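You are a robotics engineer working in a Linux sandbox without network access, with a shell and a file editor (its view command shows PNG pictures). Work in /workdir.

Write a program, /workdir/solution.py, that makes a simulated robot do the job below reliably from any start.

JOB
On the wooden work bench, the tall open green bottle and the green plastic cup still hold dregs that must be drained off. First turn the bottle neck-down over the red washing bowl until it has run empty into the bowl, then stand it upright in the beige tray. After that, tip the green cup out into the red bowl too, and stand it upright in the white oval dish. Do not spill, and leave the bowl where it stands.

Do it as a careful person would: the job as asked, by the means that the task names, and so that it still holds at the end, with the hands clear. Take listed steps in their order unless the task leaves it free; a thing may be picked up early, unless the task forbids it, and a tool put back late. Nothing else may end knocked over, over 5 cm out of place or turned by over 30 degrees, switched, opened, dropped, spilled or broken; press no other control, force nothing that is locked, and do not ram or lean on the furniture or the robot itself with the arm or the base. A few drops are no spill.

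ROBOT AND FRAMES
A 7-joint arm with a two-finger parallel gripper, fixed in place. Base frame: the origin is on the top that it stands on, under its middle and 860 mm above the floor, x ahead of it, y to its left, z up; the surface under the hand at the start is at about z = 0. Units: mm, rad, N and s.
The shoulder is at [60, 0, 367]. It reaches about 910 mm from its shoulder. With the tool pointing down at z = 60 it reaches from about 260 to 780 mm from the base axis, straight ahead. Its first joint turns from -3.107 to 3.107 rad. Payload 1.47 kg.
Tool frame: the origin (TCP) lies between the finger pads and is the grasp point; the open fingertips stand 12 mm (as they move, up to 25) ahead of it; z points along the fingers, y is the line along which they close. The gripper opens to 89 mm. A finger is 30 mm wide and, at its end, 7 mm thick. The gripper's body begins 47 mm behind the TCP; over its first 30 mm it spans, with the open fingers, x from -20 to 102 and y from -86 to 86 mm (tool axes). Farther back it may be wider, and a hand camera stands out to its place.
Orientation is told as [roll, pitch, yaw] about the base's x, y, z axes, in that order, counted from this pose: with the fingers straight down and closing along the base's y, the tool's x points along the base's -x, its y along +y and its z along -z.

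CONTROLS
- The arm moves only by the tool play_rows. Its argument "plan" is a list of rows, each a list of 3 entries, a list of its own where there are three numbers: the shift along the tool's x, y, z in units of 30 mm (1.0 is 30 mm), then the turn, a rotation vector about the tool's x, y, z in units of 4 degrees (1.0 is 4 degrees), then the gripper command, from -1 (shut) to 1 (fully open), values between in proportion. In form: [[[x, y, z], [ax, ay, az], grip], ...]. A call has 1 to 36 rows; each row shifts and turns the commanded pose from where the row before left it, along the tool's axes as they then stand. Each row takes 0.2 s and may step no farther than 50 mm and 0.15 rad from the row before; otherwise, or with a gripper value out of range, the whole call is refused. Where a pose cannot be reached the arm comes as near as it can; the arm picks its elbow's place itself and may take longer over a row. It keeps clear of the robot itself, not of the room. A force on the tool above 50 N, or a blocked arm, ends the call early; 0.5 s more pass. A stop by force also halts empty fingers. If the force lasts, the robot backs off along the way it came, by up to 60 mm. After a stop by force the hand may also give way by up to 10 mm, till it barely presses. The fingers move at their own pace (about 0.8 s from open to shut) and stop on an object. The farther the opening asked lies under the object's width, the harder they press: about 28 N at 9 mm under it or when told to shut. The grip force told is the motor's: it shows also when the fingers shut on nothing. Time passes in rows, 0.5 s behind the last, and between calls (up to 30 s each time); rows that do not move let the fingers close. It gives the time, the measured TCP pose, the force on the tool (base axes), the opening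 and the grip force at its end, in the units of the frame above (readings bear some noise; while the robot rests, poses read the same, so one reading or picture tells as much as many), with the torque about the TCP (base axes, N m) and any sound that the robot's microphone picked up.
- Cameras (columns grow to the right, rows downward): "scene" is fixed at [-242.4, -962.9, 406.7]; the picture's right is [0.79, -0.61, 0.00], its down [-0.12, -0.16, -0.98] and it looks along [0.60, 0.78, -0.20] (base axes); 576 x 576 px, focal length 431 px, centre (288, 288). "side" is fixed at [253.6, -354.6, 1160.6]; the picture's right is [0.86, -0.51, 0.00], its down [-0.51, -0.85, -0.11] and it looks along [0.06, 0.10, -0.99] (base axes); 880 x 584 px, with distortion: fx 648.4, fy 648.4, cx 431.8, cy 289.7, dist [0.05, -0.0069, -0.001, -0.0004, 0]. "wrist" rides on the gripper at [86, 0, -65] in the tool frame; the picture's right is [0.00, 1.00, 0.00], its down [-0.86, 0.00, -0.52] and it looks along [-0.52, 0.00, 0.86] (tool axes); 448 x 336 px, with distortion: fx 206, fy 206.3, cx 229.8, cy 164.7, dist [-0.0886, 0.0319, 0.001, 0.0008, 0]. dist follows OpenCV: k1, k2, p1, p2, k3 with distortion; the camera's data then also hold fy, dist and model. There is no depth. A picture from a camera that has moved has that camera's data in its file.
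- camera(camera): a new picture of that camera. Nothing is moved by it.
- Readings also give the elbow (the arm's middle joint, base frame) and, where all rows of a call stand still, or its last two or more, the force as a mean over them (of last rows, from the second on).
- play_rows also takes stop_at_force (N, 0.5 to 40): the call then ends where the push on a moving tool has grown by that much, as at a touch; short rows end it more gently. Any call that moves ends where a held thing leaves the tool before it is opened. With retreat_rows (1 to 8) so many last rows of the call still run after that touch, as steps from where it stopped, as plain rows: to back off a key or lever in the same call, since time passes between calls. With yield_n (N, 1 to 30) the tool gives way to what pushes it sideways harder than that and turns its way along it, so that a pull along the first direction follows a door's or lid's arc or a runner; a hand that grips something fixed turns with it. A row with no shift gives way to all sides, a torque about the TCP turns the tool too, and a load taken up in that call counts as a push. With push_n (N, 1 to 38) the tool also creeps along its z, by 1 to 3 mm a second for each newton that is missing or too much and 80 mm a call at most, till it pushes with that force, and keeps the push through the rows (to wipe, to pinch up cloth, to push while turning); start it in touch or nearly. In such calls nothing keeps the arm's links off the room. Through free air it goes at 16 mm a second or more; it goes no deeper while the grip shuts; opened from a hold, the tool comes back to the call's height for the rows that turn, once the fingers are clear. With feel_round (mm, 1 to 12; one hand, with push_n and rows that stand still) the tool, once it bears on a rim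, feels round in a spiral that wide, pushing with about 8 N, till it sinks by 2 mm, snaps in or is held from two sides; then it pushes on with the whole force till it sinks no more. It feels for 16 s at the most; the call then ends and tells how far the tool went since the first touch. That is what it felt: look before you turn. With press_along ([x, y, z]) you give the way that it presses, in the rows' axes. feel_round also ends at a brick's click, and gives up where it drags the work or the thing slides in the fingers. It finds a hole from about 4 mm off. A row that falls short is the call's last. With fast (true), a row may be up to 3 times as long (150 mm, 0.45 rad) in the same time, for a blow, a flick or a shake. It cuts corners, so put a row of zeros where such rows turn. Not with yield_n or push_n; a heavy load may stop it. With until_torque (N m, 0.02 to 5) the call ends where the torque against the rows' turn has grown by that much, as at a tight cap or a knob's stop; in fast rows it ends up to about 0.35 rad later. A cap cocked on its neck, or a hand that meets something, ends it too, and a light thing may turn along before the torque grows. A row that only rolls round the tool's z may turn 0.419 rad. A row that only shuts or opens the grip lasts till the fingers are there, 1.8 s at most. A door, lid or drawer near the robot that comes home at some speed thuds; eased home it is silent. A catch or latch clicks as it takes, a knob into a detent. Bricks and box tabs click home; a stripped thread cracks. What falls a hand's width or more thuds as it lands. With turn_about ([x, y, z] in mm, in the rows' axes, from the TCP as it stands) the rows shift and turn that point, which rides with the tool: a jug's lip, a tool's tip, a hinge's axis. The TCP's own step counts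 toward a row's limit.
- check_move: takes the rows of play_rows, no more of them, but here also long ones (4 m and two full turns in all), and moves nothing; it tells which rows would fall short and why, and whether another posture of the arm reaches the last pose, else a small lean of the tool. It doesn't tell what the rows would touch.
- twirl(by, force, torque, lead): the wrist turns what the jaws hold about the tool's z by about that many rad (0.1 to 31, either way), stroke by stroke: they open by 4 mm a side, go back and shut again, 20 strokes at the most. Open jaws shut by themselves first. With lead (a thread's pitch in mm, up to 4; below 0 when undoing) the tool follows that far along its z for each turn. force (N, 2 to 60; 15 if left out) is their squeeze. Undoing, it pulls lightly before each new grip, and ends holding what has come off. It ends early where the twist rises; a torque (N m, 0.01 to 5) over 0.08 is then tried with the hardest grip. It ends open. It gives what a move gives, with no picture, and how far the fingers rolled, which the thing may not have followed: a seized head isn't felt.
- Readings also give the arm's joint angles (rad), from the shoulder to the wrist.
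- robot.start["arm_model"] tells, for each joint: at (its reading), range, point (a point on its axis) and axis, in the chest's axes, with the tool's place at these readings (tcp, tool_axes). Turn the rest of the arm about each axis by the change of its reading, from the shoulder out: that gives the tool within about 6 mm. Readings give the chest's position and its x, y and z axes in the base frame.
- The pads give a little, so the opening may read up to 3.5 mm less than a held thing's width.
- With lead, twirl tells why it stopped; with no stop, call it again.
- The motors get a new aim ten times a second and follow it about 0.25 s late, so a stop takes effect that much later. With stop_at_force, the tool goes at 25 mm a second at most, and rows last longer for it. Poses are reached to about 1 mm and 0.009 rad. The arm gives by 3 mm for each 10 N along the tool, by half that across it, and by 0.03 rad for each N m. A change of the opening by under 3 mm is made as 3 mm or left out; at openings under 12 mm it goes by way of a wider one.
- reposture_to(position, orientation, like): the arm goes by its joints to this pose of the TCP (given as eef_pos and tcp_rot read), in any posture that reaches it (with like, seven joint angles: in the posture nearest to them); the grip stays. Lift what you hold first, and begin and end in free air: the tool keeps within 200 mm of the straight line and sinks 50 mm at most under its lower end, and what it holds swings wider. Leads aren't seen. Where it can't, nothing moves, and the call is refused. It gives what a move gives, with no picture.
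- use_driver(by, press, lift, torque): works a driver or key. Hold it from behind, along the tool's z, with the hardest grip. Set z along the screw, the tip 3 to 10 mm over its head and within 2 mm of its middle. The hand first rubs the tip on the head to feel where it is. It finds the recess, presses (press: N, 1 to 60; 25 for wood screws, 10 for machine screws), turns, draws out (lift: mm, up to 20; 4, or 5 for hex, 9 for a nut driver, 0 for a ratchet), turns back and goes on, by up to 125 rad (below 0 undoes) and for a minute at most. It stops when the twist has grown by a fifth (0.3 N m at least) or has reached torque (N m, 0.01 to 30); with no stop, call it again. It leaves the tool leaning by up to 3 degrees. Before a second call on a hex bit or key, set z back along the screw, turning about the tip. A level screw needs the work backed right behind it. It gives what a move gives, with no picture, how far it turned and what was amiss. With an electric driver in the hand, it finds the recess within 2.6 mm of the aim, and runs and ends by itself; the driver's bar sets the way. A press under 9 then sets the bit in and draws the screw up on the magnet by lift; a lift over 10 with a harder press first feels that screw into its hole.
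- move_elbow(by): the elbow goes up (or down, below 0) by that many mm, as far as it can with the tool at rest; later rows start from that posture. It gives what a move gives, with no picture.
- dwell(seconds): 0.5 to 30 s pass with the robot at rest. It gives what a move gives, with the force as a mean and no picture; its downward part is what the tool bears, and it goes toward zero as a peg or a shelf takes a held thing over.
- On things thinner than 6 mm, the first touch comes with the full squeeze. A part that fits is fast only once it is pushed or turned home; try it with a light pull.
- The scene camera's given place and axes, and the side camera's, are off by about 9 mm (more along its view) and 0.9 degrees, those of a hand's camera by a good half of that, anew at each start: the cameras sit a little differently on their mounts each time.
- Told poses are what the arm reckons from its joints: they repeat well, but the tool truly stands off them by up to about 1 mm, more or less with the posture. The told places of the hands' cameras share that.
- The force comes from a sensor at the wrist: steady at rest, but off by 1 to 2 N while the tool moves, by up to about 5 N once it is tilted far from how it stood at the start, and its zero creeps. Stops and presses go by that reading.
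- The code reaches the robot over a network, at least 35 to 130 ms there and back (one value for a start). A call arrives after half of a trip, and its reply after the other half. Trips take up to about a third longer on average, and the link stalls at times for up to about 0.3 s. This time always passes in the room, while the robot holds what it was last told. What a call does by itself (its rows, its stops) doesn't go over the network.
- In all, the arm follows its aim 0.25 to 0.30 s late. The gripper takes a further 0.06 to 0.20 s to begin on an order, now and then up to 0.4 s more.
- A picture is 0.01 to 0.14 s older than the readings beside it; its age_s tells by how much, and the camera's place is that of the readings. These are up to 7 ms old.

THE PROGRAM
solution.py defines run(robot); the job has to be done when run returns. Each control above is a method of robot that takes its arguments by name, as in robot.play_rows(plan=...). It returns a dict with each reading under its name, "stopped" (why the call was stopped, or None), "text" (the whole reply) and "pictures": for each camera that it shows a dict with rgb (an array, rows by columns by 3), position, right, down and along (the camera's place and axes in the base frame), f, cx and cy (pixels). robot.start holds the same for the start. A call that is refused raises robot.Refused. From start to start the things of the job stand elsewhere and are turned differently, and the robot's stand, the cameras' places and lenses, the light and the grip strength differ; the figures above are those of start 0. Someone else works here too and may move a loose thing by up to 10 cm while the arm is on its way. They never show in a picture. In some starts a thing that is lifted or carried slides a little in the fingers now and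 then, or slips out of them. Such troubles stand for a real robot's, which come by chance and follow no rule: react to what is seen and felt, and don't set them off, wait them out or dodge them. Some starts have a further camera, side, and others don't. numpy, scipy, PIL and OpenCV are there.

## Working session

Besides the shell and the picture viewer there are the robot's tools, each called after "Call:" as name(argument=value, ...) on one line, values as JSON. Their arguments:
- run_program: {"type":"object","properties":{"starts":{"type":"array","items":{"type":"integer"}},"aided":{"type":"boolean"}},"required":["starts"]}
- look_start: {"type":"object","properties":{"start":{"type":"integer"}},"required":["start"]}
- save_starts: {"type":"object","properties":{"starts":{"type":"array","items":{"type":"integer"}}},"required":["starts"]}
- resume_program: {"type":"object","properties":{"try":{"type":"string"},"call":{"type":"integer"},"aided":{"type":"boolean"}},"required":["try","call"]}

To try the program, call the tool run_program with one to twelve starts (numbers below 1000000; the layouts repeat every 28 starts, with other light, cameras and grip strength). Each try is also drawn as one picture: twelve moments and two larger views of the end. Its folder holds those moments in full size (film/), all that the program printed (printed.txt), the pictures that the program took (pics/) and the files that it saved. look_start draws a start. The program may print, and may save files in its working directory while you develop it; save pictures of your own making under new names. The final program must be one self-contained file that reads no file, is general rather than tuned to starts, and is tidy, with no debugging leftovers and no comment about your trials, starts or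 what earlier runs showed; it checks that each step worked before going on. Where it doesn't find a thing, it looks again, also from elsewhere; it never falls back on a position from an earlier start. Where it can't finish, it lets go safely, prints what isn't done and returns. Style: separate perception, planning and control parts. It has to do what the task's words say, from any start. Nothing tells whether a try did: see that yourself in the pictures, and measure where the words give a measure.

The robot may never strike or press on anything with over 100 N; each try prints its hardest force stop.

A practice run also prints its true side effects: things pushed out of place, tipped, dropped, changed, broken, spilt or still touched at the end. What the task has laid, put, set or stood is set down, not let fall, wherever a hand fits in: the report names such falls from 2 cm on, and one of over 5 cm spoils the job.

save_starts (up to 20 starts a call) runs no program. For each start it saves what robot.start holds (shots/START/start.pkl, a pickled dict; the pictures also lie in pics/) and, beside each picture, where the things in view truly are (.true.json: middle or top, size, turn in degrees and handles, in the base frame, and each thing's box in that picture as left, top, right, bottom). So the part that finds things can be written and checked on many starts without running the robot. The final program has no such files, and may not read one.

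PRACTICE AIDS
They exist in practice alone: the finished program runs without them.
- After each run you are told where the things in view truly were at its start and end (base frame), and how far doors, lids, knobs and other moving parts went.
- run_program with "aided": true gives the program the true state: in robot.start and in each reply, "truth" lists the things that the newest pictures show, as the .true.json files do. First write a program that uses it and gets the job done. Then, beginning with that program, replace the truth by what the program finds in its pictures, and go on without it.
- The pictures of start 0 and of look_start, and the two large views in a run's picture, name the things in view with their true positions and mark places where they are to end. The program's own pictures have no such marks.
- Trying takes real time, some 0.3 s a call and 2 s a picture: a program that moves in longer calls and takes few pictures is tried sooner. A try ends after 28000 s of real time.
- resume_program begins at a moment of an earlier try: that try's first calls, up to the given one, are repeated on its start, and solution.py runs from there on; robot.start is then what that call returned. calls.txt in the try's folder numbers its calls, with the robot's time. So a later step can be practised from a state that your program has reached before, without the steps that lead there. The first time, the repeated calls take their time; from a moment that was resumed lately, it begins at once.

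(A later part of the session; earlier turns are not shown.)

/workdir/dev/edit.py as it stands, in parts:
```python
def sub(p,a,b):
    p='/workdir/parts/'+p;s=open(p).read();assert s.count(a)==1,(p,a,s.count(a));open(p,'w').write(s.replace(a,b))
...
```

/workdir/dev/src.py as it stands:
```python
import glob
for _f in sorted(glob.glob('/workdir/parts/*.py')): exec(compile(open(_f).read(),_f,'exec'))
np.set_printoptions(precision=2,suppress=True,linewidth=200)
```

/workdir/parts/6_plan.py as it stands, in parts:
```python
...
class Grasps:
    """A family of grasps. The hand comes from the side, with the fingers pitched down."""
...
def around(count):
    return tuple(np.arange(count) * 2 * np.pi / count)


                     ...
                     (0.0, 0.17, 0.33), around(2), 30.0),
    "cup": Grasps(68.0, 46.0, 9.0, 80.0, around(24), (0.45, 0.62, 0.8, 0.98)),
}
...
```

```bash
cd /workdir; sed -n 1,300p parts/4_perception.py
```

```text
# ======================================================================================
# Perception
# ======================================================================================

CAMERAS = ("wrist", "scene", "side")
WOOD = np.array([0.19, -0.33, 4.9])  # log red / green, log blue / green, log brightness
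DARK = np.array([0.08, -0.14, 3.7])  # the same for the dark grey things in a picture
BALL = 1.08 * unit(np.array([way for way in itertools.product((-1, 0, 1), repeat=3) if any(way)]))


def ramp(value, low, high):
    return np.clip((value - low) / (high - low), 0.0, 1.0)


def sample(image, pixels, outside=0.0):
    """Values of an image at pixel places (rows x columns x 2)."""
    pixels = np.clip(pixels, -100, 5000).astype(np.float32)
    return cv2.remap(image, pixels[..., 0], pixels[..., 1], cv2.INTER_LINEAR,
                     borderValue=(outside,) * 3)


def corners(xs, ys, zs):
    return np.array(list(itertools.product(xs, ys, zs)), float)


def tones_of(rgb):
    logs = np.log(cv2.GaussianBlur(np.asarray(rgb, np.float32), (0, 0), 0.6) + 4.0)
    return np.dstack([logs[..., 0] - logs[..., 1], logs[..., 2] - logs[..., 1], logs.mean(-1)])


@dataclass
class Palette:
    """How a camera renders colours."""
    wood: np.ndarray  # tones of the bench's wood
    poor: bool        # so dazzled or tinted that only strong colours can be told

    @classmethod
    def of(cls, picture):
        tones = tones_of(picture["rgb"])
        cast = np.median(tones[tones[..., 2] <= np.percentile(tones[..., 2], 10)], 0) - DARK
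        clipped = (np.max(picture["rgb"], -1) > 250).mean()
        poor = bool(clipped > 0.22 or (np.abs(cast[:2]) > [0.3, 0.5]).any())
        return cls(WOOD + poor * cast, poor)


class View:
    """One picture, freed of its lens distortion, and where the robot itself is in it."""

    def __init__(self, camera, picture, body):
        self.camera, self.body = camera, body
        axes = np.array([picture[name] for name in ("right", "down", "along")], float).T
        self.told = transform(Rotation.from_matrix(axes).as_matrix(), picture["position"])
        self.pose = self.told
        self.focal = np.array([picture["f"], picture.get("fy", picture["f"])], float)
        self.centre = np.array([picture["cx"], picture["cy"]], float) - 0.5
        lens = np.r_[np.c_[np.diag(self.focal), self.centre], [UP]]
        rgb = np.asarray(picture["rgb"], np.float32)
        self.size = rgb.shape[1::-1]
        maps = cv2.initUndistortRectifyMap(lens, np.array(picture.get("dist", [0.0] * 5), float),
                                           None, lens, self.size, cv2.CV_32FC1)
        self.rgb = cv2.remap(rgb, *maps, cv2.INTER_CUBIC, borderMode=cv2.BORDER_REPLICATE).clip(0, 255)
        self.blank = ((np.minimum(*maps) < 1) | (maps[0] > self.size[0] - 2)
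                      | (maps[1] > self.size[1] - (16 if camera == "wrist" else 2)))
        self.tones, self.colours = tones_of(self.rgb), {}
        self.blur = 0.4  # how far its edges may lie off, in pixels

    def rate_colours(self, palette):
        """Rates every pixel for each colour that the camera can tell."""
        tones = (self.tones - palette.wood + [*WOOD[:2], 0.0]).astype(np.float32)
        red, blue, light = np.moveaxis(tones, -1, 0)
        brown = (ramp(red, 0.06, 0.11) * ramp(red, 0.45, 0.35) * ramp(blue, -0.85, -0.7)
                 * ramp(blue + red, 0.1, 0.0) * ramp(light, -1.7, -1.3))
        ridge = cv2.morphologyEx(light, cv2.MORPH_TOPHAT, np.ones((7, 7), np.uint8))
        self.colours = {
            "wood": brown * ramp(red - blue, 0.3, 0.44),
            "beige": brown * ramp(red - blue, 0.22, 0.32),
            "rim": brown * ramp(red - blue, 0.22, 0.32) * ramp(ridge, 0.04, 0.14),
            "green": ramp(red, 0.02, -0.15) * ramp(blue, -0.08, -0.22),
            "red": ramp(red, 0.35, 0.55) * ramp(blue, -0.75, -0.55),
            "white": (ramp(red - blue, 0.32, 0.16) * ramp(red, -0.12, -0.04) * ramp(light, -0.6, -0.2)),
        }
        if palette.poor:
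            unclipped = ramp(self.rgb.min(-1), 210.0, 180.0)
            self.colours = {colour: unclipped * self.colours[colour] for colour in ("green", "red")}
            self.blur = 2.0

    def project(self, points):
        """Pixel places and depths of points."""
        local = (points - self.pose[:3, 3]) @ self.pose[:3, :3]
        depth = local[..., 2]
        pixels = local[..., :2] / np.maximum(depth, 1.0)[..., None] * self.focal + self.centre
        return np.where(depth[..., None] > 1.0, pixels, -1e4), depth

    def depth_map(self, pieces, margin=2):
        """Rough depth of the nearest of these convex pieces at each pixel."""
        depths = np.full(self.size[::-1], 1e5, np.float32)
        drawn = [self.project(piece) for piece in pieces]
        for pixels, depth in sorted(drawn, key=lambda part: -part[1].mean()):
            if (depth > 5.0).sum() >= 3:
                hull = cv2.convexHull(np.clip(pixels[depth > 5.0], -9e3, 9e3).round().astype(np.int32))
                cv2.fillConvexPoly(depths, hull, float(max(depth.mean(), 1.0)))
        depths[self.blank] = 0.0
        return cv2.erode(depths, np.ones((2 * margin + 1,) * 2, np.uint8))

    def look_up(self, image, points, cover):
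        """Values at points (rows x columns x 3), and whether nothing in `cover` hides them."""
        pixels, depth = self.project(points)
        return sample(image, pixels), sample(cover, pixels) > np.maximum(depth - 15.0, 1.0)

    def line_bearings(self):
        """How much straight edge runs each way (in degrees, 0 to 179), if taken to be level."""
        grey = self.rgb.mean(-1).astype(np.uint8)
        lines = cv2.createLineSegmentDetector().detect(grey)[0].reshape(-1, 2, 2)
        rays = np.dstack([(lines - self.centre) / self.focal, np.ones((len(lines), 2))])
        planes = np.cross(rays[:, 0], rays[:, 1]) @ self.pose[:3, :3].T
        lengths, slant = np.linalg.norm(planes, axis=1), np.abs(unit(planes)[:, 2])
        degrees = np.degrees(bearing(planes) + np.pi / 2).round().astype(int) % 180
        counts = np.bincount(degrees, lengths * ((slant > 0.1) & (slant < 0.97) & (lengths > 0.04)), 180)
        return ndimage.gaussian_filter1d(counts, 1.5, mode="wrap")


def showing(views, colour):
    return [view for view in views if colour in view.colours]


def robot_pieces(arm, joints, opening, from_hand):
    """Convex pieces that cover the robot, as the hand's camera or another one sees it."""
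    pieces = [corners(*PLATE.T)]
    pieces += [corners((x - r, x + r), (y - r, y + r), (z, z + 100))
               for x, y, r, top in (COLUMN, MAST) for z in np.arange(100, top, 100)]
    pieces += [centre + radius * BALL for centre, radius, link in
               zip(arm.balls(joints), arm.radii, arm.links) if link < (6 if from_hand else HAND + 1)]
    if from_hand:
        half = opening / 2
        for side in (-1, 1):
            finger = np.r_[corners((-16, 17), (half - 2, half + 10), (27 - 0.146 * opening,)),
                           corners((-16, 17), (half - 2, half + 18), (-28,))]
            knuckle = corners((-16, 20), (half - 2, 0.5 * half + 55), (-30, -60))
            pieces += [apply(arm.tool(joints), piece * [1, side, 1]) for piece in (finger, knuckle)]
    return pieces


def outline(view, shape, pose):
    """Points on a thing's outline (in its own frame) and the outward directions in the picture."""
    points, normals = [], []
    pieces = [shape.ring(-1)] if shape.colour == "rim" else shape.pieces()
    hulls = []
    for piece in pieces:
        pixels, depth = view.project(apply(pose, piece))
        piece, pixels = piece[depth > 20.0], pixels[depth > 20.0]
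        if len(piece) < 12:
            continue
        order = cv2.convexHull(pixels.astype(np.float32), returnPoints=False)[:, 0]
        order = np.r_[order, order[0]]
        steps = np.diff(pixels[order], axis=0)
        length = np.r_[0.0, np.cumsum(np.linalg.norm(steps, axis=1) + 1e-9)]
        stops = np.arange(1.0, length[-1], max(3.0, length[-1] / 140))
        points.append(np.stack([np.interp(stops, length, part) for part in piece[order].T], -1))
        normals.append(unit(steps[np.searchsorted(length, stops) - 1] @ [[0, -1], [1, 0]]))
        hulls.append((pixels[order[:-1]], unit(steps @ [[0, -1], [1, 0]])))
    points, normals = np.concatenate(points + [np.zeros((0, 3))]), np.concatenate(normals + [np.zeros((0, 2))])
    pixels = view.project(apply(pose, points))[0]
    outer = np.ones(len(points), bool)
    for starts, sides in hulls:
        outer &= (pixels @ sides.T - (starts * sides).sum(-1)).max(-1) > -0.05
    return points[outer], normals[outer]


@dataclass
class Edges:
    """Where the edges of one thing were found in one view."""
    points: np.ndarray    # of its outline, in the thing's frame
    normals: np.ndarray
    pixels: np.ndarray
    strength: np.ndarray  # 0 where no edge was found

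    def misses(self, view, pose):
        """By how many pixels each edge lies outside the outline."""
        return ((self.pixels - view.project(apply(pose, self.points))[0]) * self.normals).sum(1)


def find_edges(view, name, pose, cover, reach, imprint=None):
    """Seeks the thing's edges across its expected outline, up to `reach` mm from it.

    An imprint (points, normals, misses) from an earlier picture stands in for the outline.
    """
    shape = SHAPES[name]
    points, normals, *known = imprint or outline(view, shape, pose)
    pixels, depth = view.project(apply(pose, points))
    bias = known[0] if known else np.zeros(len(points))
    if len(points):
        seen = sample(cover, pixels[None])[0] > depth - 15.0
        points, normals, pixels, depth, bias = (part[seen] for part in (points, normals, pixels, depth, bias))
    if not len(points):
        return Edges(points, normals, pixels, depth)
    scale = view.focal[0] / np.median(depth)
    span = float(np.clip(reach * scale, 2.0, 40.0))
    offsets = np.arange(-np.ceil(span) - 5, np.ceil(span) + 5.1, 0.5)
    lines = pixels[:, None] + (bias[:, None] + offsets)[..., None] * normals[:, None]
    hidden = ndimage.maximum_filter1d(sample(cover, lines) < depth[:, None] - 15.0, 5, axis=1)
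    if shape.colour == "rim":
        light = sample(view.tones, lines)[..., 2]
        width = int(np.clip(12.0 * scale, 4, 10))
        sharp = light - 0.5 * (np.roll(light, width, 1) + np.roll(light, -width, 1))
        sharp = np.minimum(sharp, 2.5 * (light - np.maximum(np.roll(light, width, 1),
                                                            np.roll(light, -width, 1))) + 0.04)
        strength = ramp(sharp, 0.02, 0.08) * sample(view.colours["beige"], lines)
    else:
        colour = sample(view.colours[shape.colour], lines)
        if "white" in view.colours:
            colour = np.maximum(colour, shape.on_label(points)[:, None] * sample(view.colours["white"], lines))
        mean = ndimage.uniform_filter1d(colour, 5, axis=1)
        strength = ramp(np.roll(mean, 4, 1) - np.roll(mean, -4, 1), 0.15, 0.55)
        rgb = sample(view.rgb, lines)
        sharp = np.linalg.norm(np.roll(rgb, 1, 1) - np.roll(rgb, -1, 1), axis=-1)
    strength = strength * ~hidden * (np.abs(offsets) <= span)
    peaks = (sharp >= np.roll(sharp, 1, 1)) & (sharp > np.roll(sharp, -1, 1))
    merit = peaks * strength * np.sqrt(np.abs(sharp)) * np.exp(-0.8 * (offsets / span) ** 2)
    rows, best = np.arange(len(points)), np.clip(merit.argmax(1), 1, len(offsets) - 2)
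    before, at, after = (sharp[rows, best + step] for step in (-1, 0, 1))
    fine = np.clip(0.5 * (after - before) / np.maximum(2 * at - before - after, 1e-6), -1, 1)
    return Edges(points, normals, pixels + (offsets[best] + 0.5 * fine)[:, None] * normals,
                 (peaks * strength)[rows, best])


@dataclass
class Belief:
    """Poses of the things, mounting errors of the cameras, and their joint uncertainty."""
    poses: dict
    covariance: np.ndarray

    KEYS = CAMERAS + tuple(SHAPES)

    @classmethod
    def slot(cls, key):
        return slice(6 * cls.KEYS.index(key), 6 * cls.KEYS.index(key) + 6)

    @classmethod
    def initial(cls):
        belief = cls({}, np.eye(6 * len(cls.KEYS)))
        for camera in CAMERAS:
            scale = 0.55 if camera == "wrist" else 1.0
            belief = belief.assuming(camera, np.eye(4), scale * np.array([6, 6, 9, 0.011, 0.011, 0.011]))
        return belief

    def assuming(self, key, pose, spread):
        """The same belief, but for a fresh guess at one pose (spread: per axis, or a covariance)."""
        covariance, slot = self.covariance.copy(), self.slot(key)
        covariance[slot], covariance[:, slot] = 0.0, 0.0
        covariance[slot, slot] = np.diag(np.square(spread)) if np.ndim(spread) == 1 else spread
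        return Belief({**self.poses, key: pose}, covariance)

    def loosened(self, key, spread):
        covariance = self.covariance.copy()
        covariance[self.slot(key), self.slot(key)] += np.diag(np.square(spread))
        return Belief(self.poses, covariance)

    def without(self, name):
        poses = {key: pose for key, pose in self.poses.items() if key != name}
        return Belief(poses, self.assuming(name, None, np.ones(6)).covariance)

    def aim(self, views):
        for view in views:
            view.pose = view.told @ self.poses[view.camera]

    def cover(self, view, but=None):
        """Depth map of all that may hide a thing."""
        return view.depth_map(view.body + [
            apply(self.poses[name], piece) for name in SHAPES if name in self.poses and name != but
            for piece in SHAPES[name].pieces()])

    def fitted(self, views, names, reaches, imprint=None):
        """The belief after matching outlines, and for each thing (share matched, points seen)."""
        self.aim(views)
        covers = {(view, name): self.cover(view, name)
                  for name in names for view in showing(views, SHAPES[name].colour)}
        prior, change = np.linalg.inv(self.covariance), np.zeros(len(self.covariance))
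        belief = self
        for reach in reaches:
            edges = {(view, name): find_edges(view, name, belief.poses[name], cover, reach,
                                              imprint if view.camera == "wrist" else None)
                     for (view, name), cover in covers.items()}
            for slack in (reach / 2, reach / 4, reach / 8):
                weight, pull, tally = belief._evidence(edges, slack)
                change = change + np.linalg.solve(prior + weight, pull - prior @ change)
                belief = Belief({key: nudged(pose, change[self.slot(key)])
                                 for key, pose in self.poses.items()}, np.linalg.inv(prior + weight))
                belief.aim(views)
        return belief, {name: (tally[name][0] / max(tally[name][1], 1), tally[name][1]) for name in names}

    def _evidence(self, edges, slack):
        """Normal equations for moving the outlines onto the edges."""
        weight, pull = np.zeros_like(self.covariance), np.zeros(len(self.covariance))
        tally = {name: np.zeros(2) for name in SHAPES}
        for (view, name), found in edges.items():
            if not len(found.points):
                continue
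            placed = inverse(view.pose) @ self.poses[name]
            local = apply(placed, found.points)
            depth = np.maximum(local[:, 2:], 10.0)
```

```bash
cd /workdir; sed -n 300,600p parts/4_perception.py
```

```text
            depth = np.maximum(local[:, 2:], 10.0)
            miss = found.misses(view, self.poses[name])
            across = found.normals * view.focal / depth
            slope = np.c_[across, -(across * local[:, :2]).sum(1) / depth[:, 0]]
            own = slope @ placed[:3, :3]
            rows = np.zeros((len(miss), len(pull)))
            rows[:, self.slot(view.camera)] = -np.c_[slope, np.cross(local, slope)]
            rows[:, self.slot(name)] = np.c_[own, np.cross(found.points, own)]
            scale = view.focal[0] / depth[:, 0]
            noise = np.hypot(view.blur, scale * SHAPES[name].error)
            agreement = found.strength / (1 + (miss / (1.5 * noise + slack * scale)) ** 2) ** 2
            trust = agreement / noise ** 2 * min(0.5, 20.0 / len(miss))
            weight += rows.T @ (rows * trust[:, None])
            pull += rows.T @ (miss * trust)
            matched = found.strength * (np.abs(miss) < 1.0 + 1.5 * noise)
            tally[name] += matched.sum(), np.where(SHAPES[name].on_label(found.points), matched, 1.0).sum()
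        return weight, pull, tally


def candidates(views, belief, name, middle, radius, count=3, cell=4.0):
    """Standing poses near a place at which the views show the thing's colour in its shape."""
    shape = SHAPES[name]
    views = showing(views, shape.colour)
    belief.aim(views)
    axis = np.arange(-radius - 130.0, radius + 131.0, cell)
    xs, ys = np.meshgrid(middle[0] + axis, middle[1] + axis)
    covers = [belief.cover(view, name) for view in views]
    yaws = [0.0] if shape.round or name == "bottle" else np.arange(0, np.pi, np.pi / 30)
    scores, levels = np.zeros((len(yaws),) + xs.shape, np.float32), {}
    for index, grow, weight in shape.probes:
        if index not in levels:
            points = np.dstack([xs, ys, np.full(xs.shape, shape.rings[index][0] + middle[2])])
            total, seen = np.zeros(xs.shape), 0.3
            for view, cover in zip(views, covers):
                value, visible = view.look_up(view.colours[shape.colour], points, cover)
                total, seen = total + value * visible, seen + visible
            levels[index] = cv2.GaussianBlur((total / seen).astype(np.float32), (0, 0), 0.7)
        for score, yaw in zip(scores, yaws):
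            ring = (shape.ring(index, 120, grow) @ turn(2, yaw).T / cell).round().astype(int)
            half = np.abs(ring[:, :2]).max()
            kernel = np.zeros((2 * half + 1,) * 2, np.float32)
            np.add.at(kernel, (half + ring[:, 1], half + ring[:, 0]), weight / len(ring))
            score += cv2.filter2D(levels[index], -1, kernel, borderType=cv2.BORDER_CONSTANT)
    best, poses = scores.max(0) * (np.hypot(xs - middle[0], ys - middle[1]) < radius), []
    while len(poses) < count and best.max() > 0.12:
        at = np.unravel_index(best.argmax(), best.shape)
        poses.append(standing(xs[at], ys[at], yaws[scores[:, at[0], at[1]].argmax()], middle[2]))
        best[np.hypot(xs - xs[at], ys - ys[at]) < 45.0] = 0.0
    return poses


class Clutter:
    """All else that stands on the bench: what is left after carving out each clear line of sight."""

    CELL = 7.0
    LOW = np.array([-350.0, -350.0, 0.0])
    LEVELS = np.arange(3.0, 430.0, CELL)

    def __init__(self, views, belief, scene):
        self.axes = np.array([scene.along, scene.back, UP])
        along, back = np.meshgrid(np.arange(self.LOW[0], 1250, self.CELL),
                                  np.arange(self.LOW[1], 560, self.CELL), indexing="ij")
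        self.ground = scene.place(along, back, self.LEVELS[0])
        views = showing(views, "wood")
        belief.aim(views)
        wooden, seen = 0.0, 1.0
        for view in views:
            wood, visible = view.look_up(view.colours["wood"], self.ground[70:180], belief.cover(view))
            wooden, seen = wooden + (wood * visible).sum(0), seen + visible.sum(0)
        self.front = back[0][(back[0] < -30) & (wooden / seen < 0.55)].max(initial=self.LOW[1])
        unknown = back > self.front + 25.0
        for name, pose in scene.things.items():
            unknown &= block_distance(self.ground, pose, SHAPES[name].blocks[0]) > 12.0
        flat = self.ground[..., :2]
        unknown &= ((flat < PLATE[0, :2] - 25) | (flat > PLATE[1, :2] + 25)).any(-1)
        self.solid = unknown[..., None] & (self.LEVELS < TALLEST)
        self._carve([self._sight(view, belief) for view in views])

    def _carve(self, sights):
        self.solid[self._free(sights, self.ground, 0.0)] = False
        left = self.solid[..., 0].copy()
        columns = self.ground[left][:, None] + (self.LEVELS[self.LEVELS < TALLEST, None] - 3.0) * UP
        free = np.concatenate([self._free(sights, part, 0.5 * self.CELL)
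                               for part in np.array_split(columns, 4)])
        self.solid[left, :free.shape[1]] &= np.logical_and.accumulate(~free, axis=1)
        self.field = (self.CELL * ndimage.distance_transform_edt(~self.solid)).astype(np.float32)

    @staticmethod
    def _sight(view, belief):
        """For each pixel, how deep it lies in wood or in a known thing, and how far off that is."""
        clear = cv2.medianBlur(view.colours["wood"], 3) > 0.35
        depths = np.full(clear.shape, 1e5, np.float32)
        for name, shape in SHAPES.items():
            if name in belief.poses and shape.colour != "rim":
                own = view.depth_map([apply(belief.poses[name], piece) for piece in shape.pieces()], 1)
                colour = view.colours[shape.colour] + (name == "bottle") * view.colours["white"]
                shown = (cv2.dilate(colour, np.ones((5, 5), np.uint8)) > 0.5) & (own < 1e5) & ~clear
                clear, depths = clear | shown, np.where(shown, own, depths)
        clear &= view.depth_map(view.body, 0) > 250.0
        return view, cv2.distanceTransform(clear.astype(np.uint8), cv2.DIST_L2, 5), depths

    @staticmethod
    def _free(sights, points, radius):
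        free = np.zeros(points.shape[:-1], bool)
        for view, inside, depths in sights:
            pixels, depth = view.project(points)
            needed = 1.5 + radius * view.focal[0] / np.maximum(depth, 1.0)
            free |= (sample(inside, pixels) > needed) & (depth < sample(depths, pixels))
        return free

    def distance(self, points):
        cells = ((points @ self.axes.T - self.LOW) / self.CELL + 0.5).astype(int)
        cells = np.clip(cells, 0, np.array(self.field.shape) - 1)
        near = self.field[cells[..., 0], cells[..., 1], cells[..., 2]] - 0.5 * self.CELL
        return np.maximum(near, points[..., 2] - TALLEST)


class Observer:
    """Keeps the scene up to date from pictures."""

    STANDING = np.array([25.0, 25.0, 0.7, 0.002, 0.002, 0.5])
    SETTLED = np.array([4.0, 4.0, 2.0, 0.03, 0.03, 0.08])
    DRIFT = np.array([1.5, 1.5, 0.1, 0.0005, 0.0005, 0.015])
    SLIDES = {"bottle": np.array([4.5, 0.5, 3.0, 0.008, 0.06, 0.008]),  # in the tool's axes
              "cup": np.array([4.5, 0.5, 3.0, 0.008, 0.03, 0.008])}
    GOOD_MATCH = 0.55
    FEWEST_POINTS = 25

    def __init__(self, arm, pictures):
        self.arm, self.scene, self.belief = arm, Scene(), Belief.initial()
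        self.palettes = {camera: Palette.of(pictures[camera]) for camera in CAMERAS if camera in pictures}
        self.imprint = self.imprint_mount = None

    def view(self, camera, picture, joints, opening):
        view = View(camera, picture, robot_pieces(self.arm, joints, opening, camera == "wrist"))
        if self.scene.wall_known:
            self._balance(view)
        else:
            view.rate_colours(self.palettes[camera])
        return view

    def _tones(self, view, backs):
        """Tones of the bench's level in a strip."""
        points = self.scene.place(*np.meshgrid(np.arange(100.0, 950.0, 8.0), backs))
        tones, visible = view.look_up(view.tones, points, view.depth_map(view.body))
        return tones[visible]

    def _balance(self, view, backs=np.arange(-50.0, 200.0, 8.0)):
        """Takes the bench's wood as the measure of the camera's colours."""
        palette, tones = self.palettes[view.camera], self._tones(view, backs)
        tones = tones[(np.abs(tones[:, :2] - WOOD[:2] - [0.04, -0.1]) < [0.18, 0.3]).all(1)]
        if len(tones) > 150 and not palette.poor:
            palette.wood = np.median(tones, 0)
        view.rate_colours(palette)

    def find_bench(self, views):
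        """The bench runs as most straight edges do, and from the robot towards the bowl."""
        counts = sum(view.line_bearings() for view in views)
        ways = np.argmax(counts[:90] + counts[90:]) + 90 * np.arange(4)
        if self.locate("bowl", views, np.array([200.0, 0.0, 0.0]), 900.0):
            merit = heading(np.radians(ways)) @ self.scene.things["bowl"][:3, 3]
        else:
            merit = counts[ways % 180] * np.cos(np.radians(ways))
        self.scene.along = heading(np.radians(ways[np.argmax(merit)]))
        self.scene.back = np.cross(UP, self.scene.along)

    def find_wall(self, views):
        """The robot stands near the bench's front edge, so the wood goes on towards the wall."""
        wooden, seen = np.zeros(2), np.full(2, 200.0)
        for view in showing(views, "wood"):
            self._balance(view, np.arange(-50.0, 51.0, 5.0))
            for index, side in enumerate((1, -1)):
                tones = (self._tones(view, side * np.arange(130.0, 240.0, 8.0))
                         - self.palettes[view.camera].wood)
                weight = 1.0 if view.camera == "scene" else 4.0
                wooden[index] += weight * (np.abs(tones[:, 0] - tones[:, 1]) < 0.09).sum()
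                seen[index] += weight * len(tones)
        if np.argmax(wooden / seen):
            self.scene.back = -self.scene.back
        self.scene.wall_known = True
        for view in views:
            self._balance(view)

    def _adopt(self, belief):
        self.belief = belief
        self.scene.things = {name: belief.poses[name] for name in SHAPES if name in belief.poses}

    def locate(self, name, views, middle, radius, least_share=GOOD_MATCH):
        """Seeks a thing afresh within a radius of a place, on the bench or in its destination."""
        guesses = candidates(views, self.belief, name, middle * [1, 1, 0], radius)
        base = self.scene.things.get(DESTINATIONS.get(name))
        if base is not None and np.linalg.norm((base[:3, 3] - middle)[:2]) < radius:
            shape = SHAPES[DESTINATIONS[name]]
            guesses = candidates(views, self.belief, name, base[:3, 3] + shape.floor * UP,
                                 shape.blocks[0][0] - 25.0, 1) + guesses
        best, most = None, 0.0
        for guess in guesses:
            for yaw in np.arange(4 if name == "bottle" else 1) * np.pi / 4:
                belief = self.belief.assuming(name, guess @ standing(0, 0, yaw), self.STANDING)
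                belief, matches = belief.fitted(views, [name], (25.0, 12.0, 6.0, 4.0))
                share, count = matches[name]
                if share > least_share and count >= self.FEWEST_POINTS and share ** 3 * count > most:
                    best, most = belief, share ** 3 * count
            if most and name == "bottle":
                break
        if best:
            self._adopt(best)
        return best is not None

    def survey(self, views):
        """Finds all the things. Tells which were not found."""
        self._adopt(Belief.initial())
        for name in SHAPES:
            self.locate(name, views, self.scene.place(520.0, 80.0), 560.0)
        belief = Belief.initial()
        for name, pose in self.scene.things.items():
            belief = belief.assuming(name, pose, self.STANDING)
        if self.scene.things:
            self._adopt(belief.fitted(views, list(self.scene.things), (25.0, 12.0, 6.0, 4.0))[0])
        return [name for name in SHAPES if name not in self.scene.things]

    def map_clutter(self, views):
        self.scene.clutter = Clutter(views, self.belief, self.scene)

    def follow(self, name, views):
        """Checks a standing thing. Tells how far it has moved, or None if it is not to be found."""
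        before = self.belief.poses[name]
        belief, matches = self.belief.loosened(name, self.DRIFT).fitted(views, [name], (10.0, 6.0, 4.0))
        share, count = matches[name]
        if count < self.FEWEST_POINTS:
            return 0.0
        if share > 0.75 or not self.locate(name, views, before[:3, 3], 150.0, max(share + 0.2, 0.65)):
            if share < 0.35:
                return None
            if share > self.GOOD_MATCH:
                self._adopt(belief)
        return self.shift(name, before)

    def shift(self, name, before):
        """How far a thing's outline lies from where it did at that pose."""
        now, shape = self.belief.poses[name], SHAPES[name]
        twist = abs(wrap(bearing(now[:3, 0]) - bearing(before[:3, 0]), np.pi)) * (not shape.round)
        return np.linalg.norm(now[:2, 3] - before[:2, 3]) + 0.5 * twist * shape.blocks[0][0]

    def note_grip(self, name, view, tool, grip):
        """Takes an imprint of the held thing's outline in the hand camera's picture."""
        self.belief.aim([view])
        edges = find_edges(view, name, tool @ grip, view.depth_map(view.body), 6.0)
        kept = edges.strength > 0.5
        self.imprint = edges.points[kept], edges.normals[kept], edges.misses(view, tool @ grip)[kept]
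        self.imprint_mount = self.belief.poses["wrist"]

    def in_hand(self, name, views, tool, grip):
        """The held thing's pose in the tool frame: `grip`, unless the views show that it has slid."""
        back = inverse(grip)
        motions = np.block([[back[:3, :3], np.cross(back[:3, 3], back[:3, :3].T).T],
                            [np.zeros((3, 3)), back[:3, :3]]])
        spread = motions @ np.diag(np.square(self.SLIDES[name])) @ motions.T
        spread[5, 5] += 0.04 ** 2
        belief = self.belief.assuming("wrist", self.imprint_mount, np.full(6, 1e-4))
        belief, matches = belief.assuming(name, tool @ grip, spread).fitted(
            views, [name], (24.0, 14.0, 8.0, 4.0), self.imprint)
        share, count = matches[name]
        ends = np.outer([0.0, SHAPES[name].height], UP)
        slide = np.linalg.norm(apply(belief.poses[name], ends) - apply(tool @ grip, ends), axis=1).max()
        if slide > 3.0 and share > self.GOOD_MATCH and count >= 2 * self.FEWEST_POINTS:
            grip = inverse(tool) @ belief.poses[name]
        self.expect(name, tool @ grip)
        return grip

    def sights(self, name, view, tool, held, path):
        """At which poses of a path the hand camera would see most of a thing, past what the hand holds."""
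        cover = view.depth_map(view.body + [apply(tool @ held.pose, piece) for piece in SHAPES[held.name].pieces()])
        cover[cover > 220.0] = 1e5
        rims = apply(tool @ inverse(path) @ self.scene.things[name], SHAPES[name].ring(-1))
        return view.look_up(cover, rims, cover)[1].mean(1) > 0.55

    def expect(self, name, pose):
        """Notes where the hand holds a thing, or has left it."""
        self._adopt(self.belief.assuming(name, pose, self.SETTLED))
```

```bash
cd /workdir; cat parts/5_space.py; cat dev/harness.py; cat dev/l; cat dev/edit.py
```

```text
# ======================================================================================
# Planning: free space and ways through it
# ======================================================================================

LEAST_ROOM = 8.0
AMPLE_ROOM = 40.0


@dataclass(frozen=True)
class Held:
    """A thing in the hand, with its pose in the tool frame."""
    name: str
    pose: np.ndarray


def carried_balls(name, poses):
    balls = np.array(SHAPES[name].balls, float)
    return apply(poses, balls[:, :3]), balls[:, 3]


def block_distance(points, pose, block):
    """Signed distance from an upright block with rounded corners."""
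    length, width, corner, height = block
    dx, dy = points[..., 0] - pose[0, 3], points[..., 1] - pose[1, 3]
    x = np.abs(dx * pose[0, 0] + dy * pose[1, 0]) - (length - corner)
    y = np.abs(dx * pose[0, 1] + dy * pose[1, 1]) - (width - corner)
    beside = np.hypot(np.maximum(x, 0), np.maximum(y, 0)) + np.minimum(np.maximum(x, y), 0) - corner
    above = points[..., 2] - pose[2, 3] - height
    return (np.hypot(np.maximum(beside, 0), np.maximum(above, 0))
            + np.minimum(np.maximum(beside, above), 0))


class Space:
    """Tells how much room the arm, and what it carries, has in a posture."""

    def __init__(self, arm, scene):
        self.arm, self.scene = arm, scene
        middle, half = PLATE.mean(0), (PLATE[1] - PLATE[0]) / 2
        self.stand = [(standing(middle[0], middle[1], 0.0), (half[0], half[1], 0.0, PLATE[1, 2]))]
        self.stand += [(standing(x, y, 0.0), (r, r, r, top)) for x, y, r, top in (COLUMN, MAST)]
        self.outer = arm.links >= 3
        self.hand = arm.links[self.outer] == HAND
        first, second = arm.links[:, None], arm.links[None]
        camera = (second == HAND) & (arm.centres[None, :, 0] > 60)
        self.pairs = np.nonzero((second - first >= 3) | (camera & (first == 5)))

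    @contextlib.contextmanager
    def supposing(self, name, pose):
        """For a while, has the thing stand at that pose, or nowhere."""
        things = self.scene.things
        self.scene.things = {key: value for key, value in {**things, name: pose}.items() if value is not None}
        try:
            yield
        finally:
            self.scene.things = things

    def _back_limit(self):
        """The wall and its shelves begin somewhere behind the things."""
        depths = [pose[:3, 3] @ self.scene.back for pose in self.scene.things.values()]
        return float(np.clip(max(depths, default=0.0) + 150.0, 320.0, 390.0))

    def _from_room(self, points, bench=True):
        scene = self.scene
        back = points @ scene.back if scene.wall_known else np.abs(points @ scene.back)
        distances = [self._back_limit() + AMPLE_ROOM / 2 - back, back + 620.0,
                     points @ scene.along + 320.0, 1020.0 - points[..., 2]]
        distances += [points[..., 2] + 5.0] * bench
        distances += [block_distance(points, pose, block) for pose, block in self.stand]
        distances.append(scene.clutter.distance(points) if scene.clutter
                         else points[..., 2] - TALLEST)
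        return np.minimum.reduce(distances)

    def _from_things(self, points, names):
        return np.minimum.reduce([np.full(points.shape[:-1], np.inf)] + [
            block_distance(points, self.scene.things[name], block)
            for name in names for block in SHAPES[name].blocks])

    def distance(self, points, bench=True):
        return np.minimum(self._from_room(points, bench), self._from_things(points, self.scene.things))

    def rooms(self, joints, touched=None, carried=None, grips=None):
        """Clearance of each ball. The hand may touch one thing, or carry one at the poses `grips`."""
        arm = self.arm
        balls = arm.balls(joints)
        others = [name for name in self.scene.things if name not in (touched, carried)]
        points, radii = balls[..., self.outer, :], arm.radii[self.outer]
        distance = np.minimum(self._from_room(points), self._from_things(points, others))
        if touched in self.scene.things:
            distance[..., ~self.hand] = np.minimum(
                distance[..., ~self.hand], self._from_things(points[..., ~self.hand, :], [touched]))
        apart = self._between(balls, balls) - arm.radii[:, None] - arm.radii
        rooms = [distance - radii, apart[..., self.pairs[0], self.pairs[1]].min(-1, keepdims=True)]
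        if carried:
            points, radii = carried_balls(carried, arm.tool(joints) @ grips)
            inner = arm.links < 6
            own = (self._between(points, balls[..., inner, :]) - arm.radii[inner]).min(-1)
            rooms.append(np.minimum.reduce([self._from_room(points), self._from_things(points, others), own])
                         - radii)
        return np.concatenate(rooms, -1)

    def room(self, joints, touched=None, carried=None, grips=None):
        return self.rooms(joints, touched, carried, grips).min(-1)

    @staticmethod
    def _between(first, second):
        first, second = first.astype(np.float32), second.astype(np.float32)
        squares = (first ** 2).sum(-1)[..., None] + (second ** 2).sum(-1)[..., None, :]
        return np.sqrt(np.maximum(squares - 2 * first @ np.swapaxes(second, -1, -2), 0))


def tightness(room):
    """Cost of having little room."""
    return 4.0 * np.maximum(1.0 - room / AMPLE_ROOM, 0.0) ** 2


def joint_distance(first, second):
    return np.linalg.norm((first - second) * [1.0, 1.2, 0.8, 1.0, 0.5, 0.5, 0.3], axis=-1)


class Router:
    """Finds ways between postures, as straight lines in joint space."""

    def __init__(self, space, random):
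        self.space, self.arm, self.random = space, space.arm, random

    def route(self, first, last, held=None):
        """Postures to pass through, or None. What is held stays about upright."""
        def rooms(joints):
            if held is None:
                return self.space.rooms(joints)
            upright = lean(self.arm.tool(joints) @ held.pose) < max(0.3, first_lean + 0.1)
            return np.where(upright[:, None], self.space.rooms(joints, None, held.name, held.pose), -100.0)

        def clear(starts, ends):
            starts, ends = (np.array(part) for part in np.broadcast_arrays(starts, ends))
            counts = 2 + np.ceil(joint_distance(starts, ends) / 0.045).astype(int)
            good = np.ones(len(starts), bool)
            for stride in (6, 1):
                line, step = np.nonzero(good[:, None] & (
                    np.arange(0, counts.max(initial=0), stride) < counts[:, None]))
                part = (step * stride / (counts[line] - 1))[:, None]
                joints = starts[line] + part * (ends[line] - starts[line])
                need = np.minimum(*(own - 3.0 + 40.0 * joint_distance(joints, end)[:, None]
                                    for end, own in tips))
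                good[line[(rooms(joints) < np.minimum(need, margin)).any(-1)]] = False
            return good

        first_lean = 0.0 if held is None else lean(self.arm.tool(first) @ held.pose)
        tips = [(end, rooms(end[None])) for end in (first, last)]
        for margin, spread in ((30.0, 0.5), (30.0, 0.9), (22.0, 0.9), (15.0, 1.4)):
            if clear(first[None], last[None])[0]:
                return [last]
            vias = self._vias(first, last, spread, held)
            vias = vias[rooms(vias).min(-1) > margin + 10.0]
            vias = vias[np.argsort(joint_distance(first, vias) + joint_distance(vias, last))[:160]]
            early, late = clear(first, vias), clear(vias, last)
            if (early & late).any():
                return [vias[np.argmax(early & late)], last]
            i, j = combinations(np.nonzero(early)[0], np.nonzero(late)[0])
            length = (joint_distance(first, vias[i]) + joint_distance(vias[i], vias[j])
                      + joint_distance(vias[j], last))
            order = np.argsort(length)[:200]
            good = order[clear(vias[i[order]], vias[j[order]])]
            if len(good):
                return [vias[i[good[0]]], vias[j[good[0]]], last]
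        return None

    def _vias(self, first, last, spread, held, count=900):
        """Random postures between two, and postures with the tool raised above either."""
        part = np.clip(self.random.uniform(-0.25, 1.25, (count, 1)), 0.0, 1.0)
        line = first + part * (last - first)
        scatter = spread * self.random.uniform(0.1, 1.0, (count, 1))
        vias = np.clip(line + scatter * self.random.normal(size=(count, 7)), *self.arm.limits.T)
        goals = shifted(self.arm.tool(line), [0, 0, 130] + 90 * self.random.normal(size=(count, 3)))
        if held is not None:
            axes = (goals @ held.pose)[:, :3, 2]
            righting = unit(np.cross(axes, UP)) * np.arccos(np.clip(axes[:, 2:], -1, 1))
            goals[:, :3, :3] = Rotation.from_rotvec(righting).as_matrix() @ goals[:, :3, :3]
        raised, reached = self.arm.solve(0.7 * line + 0.3 * vias, goals, 15)
        return raised[reached] if held is not None else np.r_[vias[::2], raised[reached]]

    def to_view(self, joints, target, eye, spin=None):
        """A route to a posture in which the hand camera sees the target from near `eye`."""
        count = 1200
        eyes = eye + self.random.normal(size=(count, 3)) * self.random.uniform(5, 70, (count, 1))
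        along = unit(target - eyes)
        spins = self.random.uniform(-np.pi, np.pi, count)
        right = unit(np.cross(along, heading(spins)))
        cameras = np.stack([right, np.cross(along, right), along], -1) @ turn(0, -0.17)
        goals = transform(cameras, eyes) @ inverse(HAND_CAMERA)
        guesses = self.arm.guesses(goals, self.random)
        guesses[::2] = joints
        postures, reached = self.arm.solve(guesses, goals)
        room = self.space.room(postures)
        cost = (np.linalg.norm(eyes - eye, axis=1) / 60.0 + 0.5 * joint_distance(joints, postures)
                + 2.0 * tightness(room) + 3.0 * np.maximum(0.25 - self.arm.slack(postures), 0))
        if spin is not None:
            cost += 0.8 * np.abs(wrap(spins - spin))
        usable = np.nonzero(reached & (room > 25.0))[0]
        for index in usable[np.argsort(cost[usable])[:4]]:
            route = self.route(joints, postures[index])
            if route:
                return route
        return None


"""Development wrapper: logs the job against the true state and saves its looks."""
import sys;sys.path.insert(0,'/workdir/dev')
import src,data,pickle,time,traceback,numpy as np
from src import *
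def fmt(p):
    if isinstance(p,Ways):
        o=f'c{p.cost:.1f}'
        for k in ('skew','pitch','roll','side','tilt'):
            if hasattr(p,k): o+=f' {k[:2]}{np.degrees(getattr(p,k)):.0f}'
        for k in ('fall','spot','level'):
            if hasattr(p,k): o+=f' {k[:2]}{getattr(p,k):.0f}'
        return o
    if isinstance(p,dict): return ' '.join(f'{k[:3]}={fmt(v)}' for k,v in p.items())
    if isinstance(p,(float,np.floating)): return f'{p:.1f}'
    if isinstance(p,(list,tuple)): return ','.join(map(fmt,p))
    return str(p)[:110]
GAIN={};DROP=set()
def spoil(c,p):
    return dict(p,rgb=np.clip(np.asarray(p['rgb'],float)*GAIN[c],0,255).astype(np.uint8)) if c in GAIN else p
class Spy:
    def __init__(s,robot): s._r=robot;s.start=dict(robot.start,pictures={c:spoil(c,p) for c,p in robot.start['pictures'].items() if c not in DROP});s.Refused=robot.Refused;s.truth={};s.n=0;s.t=0;s.looks=[];s.calls=[];s.see(robot.start)
    def see(s,r):
        s.t=r.get('time_s',s.t)
        for t in r.get('truth') or []:
            if t['name'] in data.NAMES: s.truth[data.NAMES[t['name']]]=dict(t,n=s.n)
    def __getattr__(s,k):
        def f(**a):
            s.n+=1;r=getattr(s._r,k)(**a);s.see(r)
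            if k=='camera': r=dict(r,pictures={c:spoil(c,p) for c,p in r['pictures'].items()})
            s.calls.append((s.n,k,{x:y for x,y in r.items() if x not in('pictures','truth')}))
            if k=='camera':
                j=s.job;s.looks.append(dict(n=s.n,cam=a['camera'],pic=r['pictures'][a['camera']],q=j.driver.joints,tool=j.driver.pose,opening=j.driver.opening,truth=r.get('truth'),held=j.held and (j.held.name,j.held.pose),poses=dict(j.observer.belief.poses),cov=j.observer.belief.covariance,wood={c:p.wood for c,p in j.observer.palettes.items()}))
            return r
        return f
ORIG={}
def hook(cls,name,after=None,before=None):
    f=ORIG.setdefault((cls,name),cls.__dict__[name]);static=isinstance(f,staticmethod);f=f.__func__ if static else f
    def g(*a,**k):
        if before: before(*a,**k)
        r=f(*a,**k)
        if after: after(r,*a,**k)
        return r
    setattr(cls,name,staticmethod(g) if static else g)
def run(robot,extra=None):
    spy=Spy(robot);log=open('log.txt','w');t0=time.process_time();matches={};shifts={}
    def note(*p):
        print(f'[{spy.n} {spy.t:.0f}s]',*map(fmt,p),file=log,flush=True)
        if p[0] in('check','survey'):
            j=spy.job;o='      '
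            for n,P in j.scene.things.items():
                m=matches.get(n,(0,0));o+=f' {n[:3]}({m[0]:.2f},{m[1]:.0f})'
                T=spy.truth.get(n)
                if T and T['n']>spy.n-4:
                    c=apply(P,np.array([[0,0,T['size'][2]/2]]))[0]-T['centre'];o+=f'{c[0]:.0f},{c[1]:.0f},{c[2]:.0f}'
                    if not SHAPES[n].round: o+=f",y{np.degrees(wrap(bearing(P[:3,0])-np.radians(T['yaw']),np.pi)):.0f}"
                    if n in DESTINATIONS: o+=f",t{np.degrees(lean(P)):.0f}/{T['tilt']}"
            if j.held:
                h=inverse(j.held.pose);o+=f' hand@{h[:3,3].round(0)} p{np.degrees(np.arcsin(-h[2,2])):.1f}'
            print(o,file=log,flush=True)
    def followed(r,o,name,views):
        shifts[name]=r;held=spy.job.held
        if name==[n for n in SHAPES if not(held and held.name==n)][-1]: note('check',len(views),dict(shifts));shifts.clear()
    def slid(r,o,name,views,tool,grip):
        e=np.outer([0,SHAPES[name].height],UP);d=np.linalg.norm(apply(r,e)-apply(grip,e),axis=1).max()
        if d>5: note('slid',d)
        if matches[name][0]<.55: note('poor',*matches[name])
    def touched(r,d,path,**k):
        if k.get('stop_at_force') and k['speed']<20: note('touch',bool(r),d.pose[2,3]-path[-1][2,3]-14)
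    W=[]
    hook(Belief,'fitted',lambda r,*a:matches.update(r[1]))
    hook(Observer,'follow',followed);hook(Observer,'in_hand',slid)
    hook(Observer,'survey',lambda r,*a:note('survey',r))
    hook(Driver,'travel',lambda r,d,route:note('travel',len(route),r));hook(Driver,'follow',touched)
    hook(Driver,'set_grip',lambda r,d,o:o<80 and note('gripped',d.opening,d.reply['finger_force']))
    hook(Driver,'wait',lambda r,d,s:s>1.2 and W.append(100*r[2]))
    hook(Job,'pour',lambda r,*a:(note('weights',list(W)),W.clear()),lambda j,n,w:note('pour',n,w))
    hook(Job,'plan_taking',lambda r,j,n:note('plan',n,r[0] is NECK_GRASPS,r[1]))
    hook(Job,'set_aside',None,lambda j,w:note('turn',j.held.name,w))
    hook(Job,'best_way',lambda r,*a:note('replan',r))
    src.print=lambda *a:(note('said',*a),print(*a))
    class J(extra(Job,note) if extra else Job):
        def __init__(s,r): spy.job=s;super().__init__(r)
    keep=src.Job;src.Job=J
    try: src.run(spy)
    except Exception: traceback.print_exc(file=log);print('CRASH',traceback.format_exc()[-200:])
    finally: src.Job=keep
    note('end cpu',time.process_time()-t0)
    j=spy.job;c=j.scene.clutter
    pickle.dump(dict(start=spy.start,looks=spy.looks,calls=spy.calls,along=j.scene.along,back=j.scene.back,heights=c and c.solid.sum(-1)*7,front=c and c.front),open('looks.pkl','wb'))
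python3 /workdir/dev/lg.py "$@" | sed -E 's/ [0-9]+:travel [12] the arm took another posture \|//g; s/ sk[0-9]+//g; s/ sp0 le110//g; s/ ro0//g; s/ si-?[0-9]+//g; s/ fa[0-9]+//g' | cut -c1-700
def sub(p,a,b):
    p='/workdir/parts/'+p;s=open(p).read();assert s.count(a)==1,(p,a,s.count(a));open(p,'w').write(s.replace(a,b))
def between(p,a,z,b):
    "replaces from a up to (not including) z"
    p='/workdir/parts/'+p;s=open(p).read();assert s.count(a)==1,(p,a,s.count(a));i=s.index(a);j=s.index(z,i) if z else len(s);open(p,'w').write(s[:i]+b+s[j:])
```

```bash
cd /workdir; ls runs | tail -12; grep -h -A0 "gripped" runs/01[3-5]_*/log.txt | awk '{print $4}' | sort -n | tr '\n' ' '; echo; grep -h "plan cup" runs/01[3-5]_*/log.txt | sed -E 's/.*False //' | awk '{print $1,$3}' | tr '\n' ';'; cat dev/plandev.py; cat dev/src.py
```

```text
015_start35
015_start36
015_start37
015_start38
015_start39
015_start40
018_start132
018_start39
019_start132
020_start132
021_start24
022_start12
                                              29.6 30.8 31.2 66.8 67.1 67.2 67.2 67.2 67.2 67.2 67.2 67.2 67.2 67.3 67.5 67.5 67.6 67.6 67.6 67.6 67.6 67.6 67.7 67.7 67.7 67.7 67.9 67.9 68.2 68.3 68.5 68.8 69.1 69.2 69.2 69.2 69.2 69.3 69.5 69.5 69.6 69.6 69.8 70.0 70.1 70.5 70.7 
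c9.3 pi26;c9.2 pi26;c8.4 pi56;c8.7 pi56;c9.0 pi46;c9.4 pi46;c9.7 pi36;c9.7 pi36;c8.3 pi46;c8.5 pi46;c8.2 pi56;c8.3 pi56;c8.1 pi56;c8.1 pi56;c8.8 pi46;c9.2 pi46;c10.1 pi26;c10.8 pi26;c12.9 pi26;c8.9 pi26;c8.4 pi46;c12.9 pi26;c8.4 pi26;c8.5 pi36;c9.3 pi26;c8.3 pi36;c8.6 pi36;c8.1 pi36;c8.7 pi36;c8.4 pi26;c8.9 pi46;from pdev import *
H=pickle.load(open('/workdir/dev/heights.pkl','rb'))
def tooth(s):
    for k in [x for x in data.starts() if x%28==s%28]:
        for f in glob.glob(f'/workdir/shots/{k}/pics/*.true.json'):
            for t in data.json.load(open(f))['things']:
                if t['name']=='guest shower gel bottle': return np.array(t['centre'],float)
def fake_scene(s):
    sc=true_scene(s);c=Clutter.__new__(Clutter);c.axes=np.array([sc.along,sc.back,UP])
    ref=42 if s%28 in data.LEFT else 49;r=true_scene(ref)
    off=(7,7) if s%28 in (12,20,22,23,24,26) else (0,0)
    h=ndimage.shift(H[ref%28][1],off,order=0,mode='nearest')
    a,b=np.meshgrid(np.arange(-350,1250,7.),np.arange(-350,560,7.),indexing='ij');g=sc.place(a,b,3.)
    for n,p in sc.things.items(): h[block_distance(g,p,SHAPES[n].blocks[0])<14]=0
    h[(b<110)&(a>-100)]=0
    c.front=-135;c.solid=Clutter.LEVELS<h[...,None];c.field=(7*ndimage.distance_transform_edt(~c.solid)).astype(np.float32);sc.clutter=c
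    return sc
def setup(s):
    st=data.start(s);arm=Arm(st);sc=fake_scene(s);return Planner(Space(arm,sc),np.random.default_rng(0)),np.array(st['joint angles'])
def tell(b):
    return f"c{b.cost:.1f} sk{np.degrees(b.skew):.0f} p{np.degrees(b.pitch):.0f} r{b.roll:.0f} sd{np.degrees(b.side):.0f} t{np.degrees(b.tilt):.0f} f{b.fall:.0f} sp{b.spot}"
def one(s):
    P,q=setup(s);out=f'{s:2d}'
    for n in ('bottle','cup'):
        t=time.time();w=P.approach(n,BODY_GRASPS[n],P.scene.things[n][None],12);k=len(w)
        w=P.finishing(w,n,True);b=w.best()
        out+=f" | {k} {len(w)} {time.time()-t:.0f}s "+(tell(b) if b is not None else 'NONE')
        P.scene.things['bottle']=standing(*(b.end[:2,3] if b is not None and n=='bottle' else P.scene.things['tray'][:2,3]),0.)
    return out
def scene_of(d,l):
    o,v=view_of(d,l);sc=o.scene;c=Clutter.__new__(Clutter);c.axes=np.array([sc.along,sc.back,UP]);c.front=d['front']
    c.solid=Clutter.LEVELS<d['heights'][...,None];c.field=(7*ndimage.distance_transform_edt(~c.solid)).astype(np.float32);sc.clutter=c
    return Planner(Space(d['arm'],sc),np.random.default_rng(0))
if __name__=='__main__':
    import multiprocessing as mp
    with mp.Pool(2) as p:
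        for o in p.imap(one,[int(a) for a in sys.argv[1:]] or [s for s in range(28) if s!=18]): print(o,flush=True)
import glob
for _f in sorted(glob.glob('/workdir/parts/*.py')): exec(compile(open(_f).read(),_f,'exec'))
np.set_printoptions(precision=2,suppress=True,linewidth=200)
```

```bash
cd /workdir; cp -r parts parts_v022; export OMP_NUM_THREADS=1 OPENBLAS_NUM_THREADS=1; cd dev; python3 - <<'E'
from edit import *
sub('6_plan.py','"cup": Grasps(68.0, 46.0, 9.0, 80.0, around(24), (0.45, 0.62, 0.8, 0.98)),','"cup": Grasps(66.0, 37.0, 9.0, 80.0, around(24), (0.45, 0.58, 0.72, 0.85)),  # under the lip')
E
time python3 plandev.py
```

```text
 0 | 0 0 0s NONE | 208 8 2s c11.5 sk165 p49 r0 sd-70 t123 f180 sp0
 1 | 48 492 3s c9.0 sk180 p19 r3 sd50 t163 f166 sp0 | 147 27 1s c15.6 sk195 p49 r0 sd50 t112 f194 sp0
 2 | 79 439 2s c7.0 sk180 p19 r0 sd-70 t163 f180 sp0 | 153 131 2s c11.4 sk150 p49 r0 sd-70 t112 f174 sp0
 3 | 25 24 1s c24.9 sk180 p19 r0 sd-110 t163 f224 sp0 | 97 126 2s c10.0 sk90 p49 r0 sd70 t123 f180 sp0
 4 | 101 454 3s c7.4 sk180 p10 r0 sd70 t163 f178 sp0 | 215 27 2s c12.2 sk30 p49 r0 sd70 t123 f180 sp0
 5 | 72 425 4s c7.7 sk0 p19 r3 sd30 t163 f161 sp0 | 164 106 2s c10.3 sk180 p41 r0 sd70 t123 f175 sp0
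 6 | 139 451 3s c5.8 sk0 p0 r0 sd50 t163 f166 sp0 | 270 180 2s c10.1 sk75 p41 r0 sd70 t123 f175 sp0
 7 | 60 467 3s c7.8 sk0 p19 r3 sd-50 t163 f166 sp0 | 146 67 2s c10.4 sk165 p49 r0 sd70 t123 f180 sp0
 8 | 76 457 3s c6.0 sk180 p19 r0 sd50 t163 f166 sp0 | 175 88 2s c10.1 sk150 p41 r0 sd70 t123 f175 sp0
 9 | 102 394 3s c7.9 sk180 p10 r0 sd70 t163 f178 sp0 | 81 146 2s c10.7 sk180 p41 r0 sd70 t123 f175 sp0
10 | 47 340 3s c8.1 sk187 p19 r0 sd70 t163 f150 sp0 | 94 215 2s c10.0 sk165 p49 r0 sd70 t123 f180 sp0
11 | 0 0 0s NONE | 225 134 2s c11.0 sk195 p49 r0 sd70 t123 f180 sp0
12 | 0 0 0s NONE | 203 158 2s c11.1 sk345 p49 r0 sd-50 t123 f183 sp0
13 | 132 453 3s c6.3 sk0 p19 r0 sd50 t163 f166 sp0 | 215 101 2s c11.1 sk105 p49 r0 sd70 t123 f150 sp0
14 | 79 289 2s c7.0 sk187 p19 r0 sd50 t163 f166 sp0 | 192 112 2s c10.3 sk315 p49 r0 sd-70 t123 f180 sp0
15 | 14 570 3s c10.0 sk-14 p19 r3 sd-50 t163 f166 sp0 | 156 238 2s c10.6 sk255 p49 r0 sd70 t123 f180 sp0
16 | 16 199 2s c10.2 sk187 p19 r0 sd50 t163 f166 sp0 | 121 167 2s c10.0 sk285 p49 r0 sd70 t123 f180 sp0
17 | 142 434 3s c6.9 sk7 p0 r0 sd50 t163 f166 sp0 | 196 35 2s c11.8 sk105 p41 r0 sd-70 t123 f175 sp0
19 | 12 587 3s c7.8 sk194 p19 r0 sd50 t163 f166 sp0 | 162 100 2s c10.6 sk240 p49 r0 sd70 t123 f180 sp0
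20 | 0 0 0s NONE | 207 217 2s c10.3 sk60 p49 r0 sd50 t112 f164 sp0
21 | 93 477 3s c8.8 sk-7 p19 r3 sd-70 t163 f180 sp0 | 157 72 2s c11.2 sk30 p41 r0 sd70 t123 f175 sp0
22 | 92 213 2s c7.9 sk0 p19 r0 sd70 t163 f180 sp0 | 98 112 1s c12.3 sk75 p49 r0 sd-70 t123 f210 sp0
23 | 77 606 3s c6.7 sk0 p19 r0 sd70 t163 f180 sp0 | 228 49 2s c10.7 sk90 p49 r0 sd30 t123 f186 sp0
24 | 73 472 2s c6.9 sk187 p19 r0 sd50 t163 f166 sp0 | 197 216 2s c10.0 sk225 p49 r0 sd-70 t123 f180 sp0
25 | 38 167 2s c8.5 sk14 p19 r0 sd-30 t163 f161 sp0 | 167 80 2s c11.0 sk75 p49 r0 sd50 t123 f183 sp0
26 | 13 13 1s c16.6 sk7 p19 r0 sd70 t163 f180 sp1 | 125 232 2s c11.1 sk135 p41 r0 sd50 t112 f164 sp0
27 | 32 523 3s c8.0 sk7 p19 r3 sd-50 t163 f166 sp0 | 172 27 2s c12.2 sk240 p49 r0 sd70 t123 f180 sp0
real	0m57.191s
user	1m42.120s
sys	0m5.860s
```

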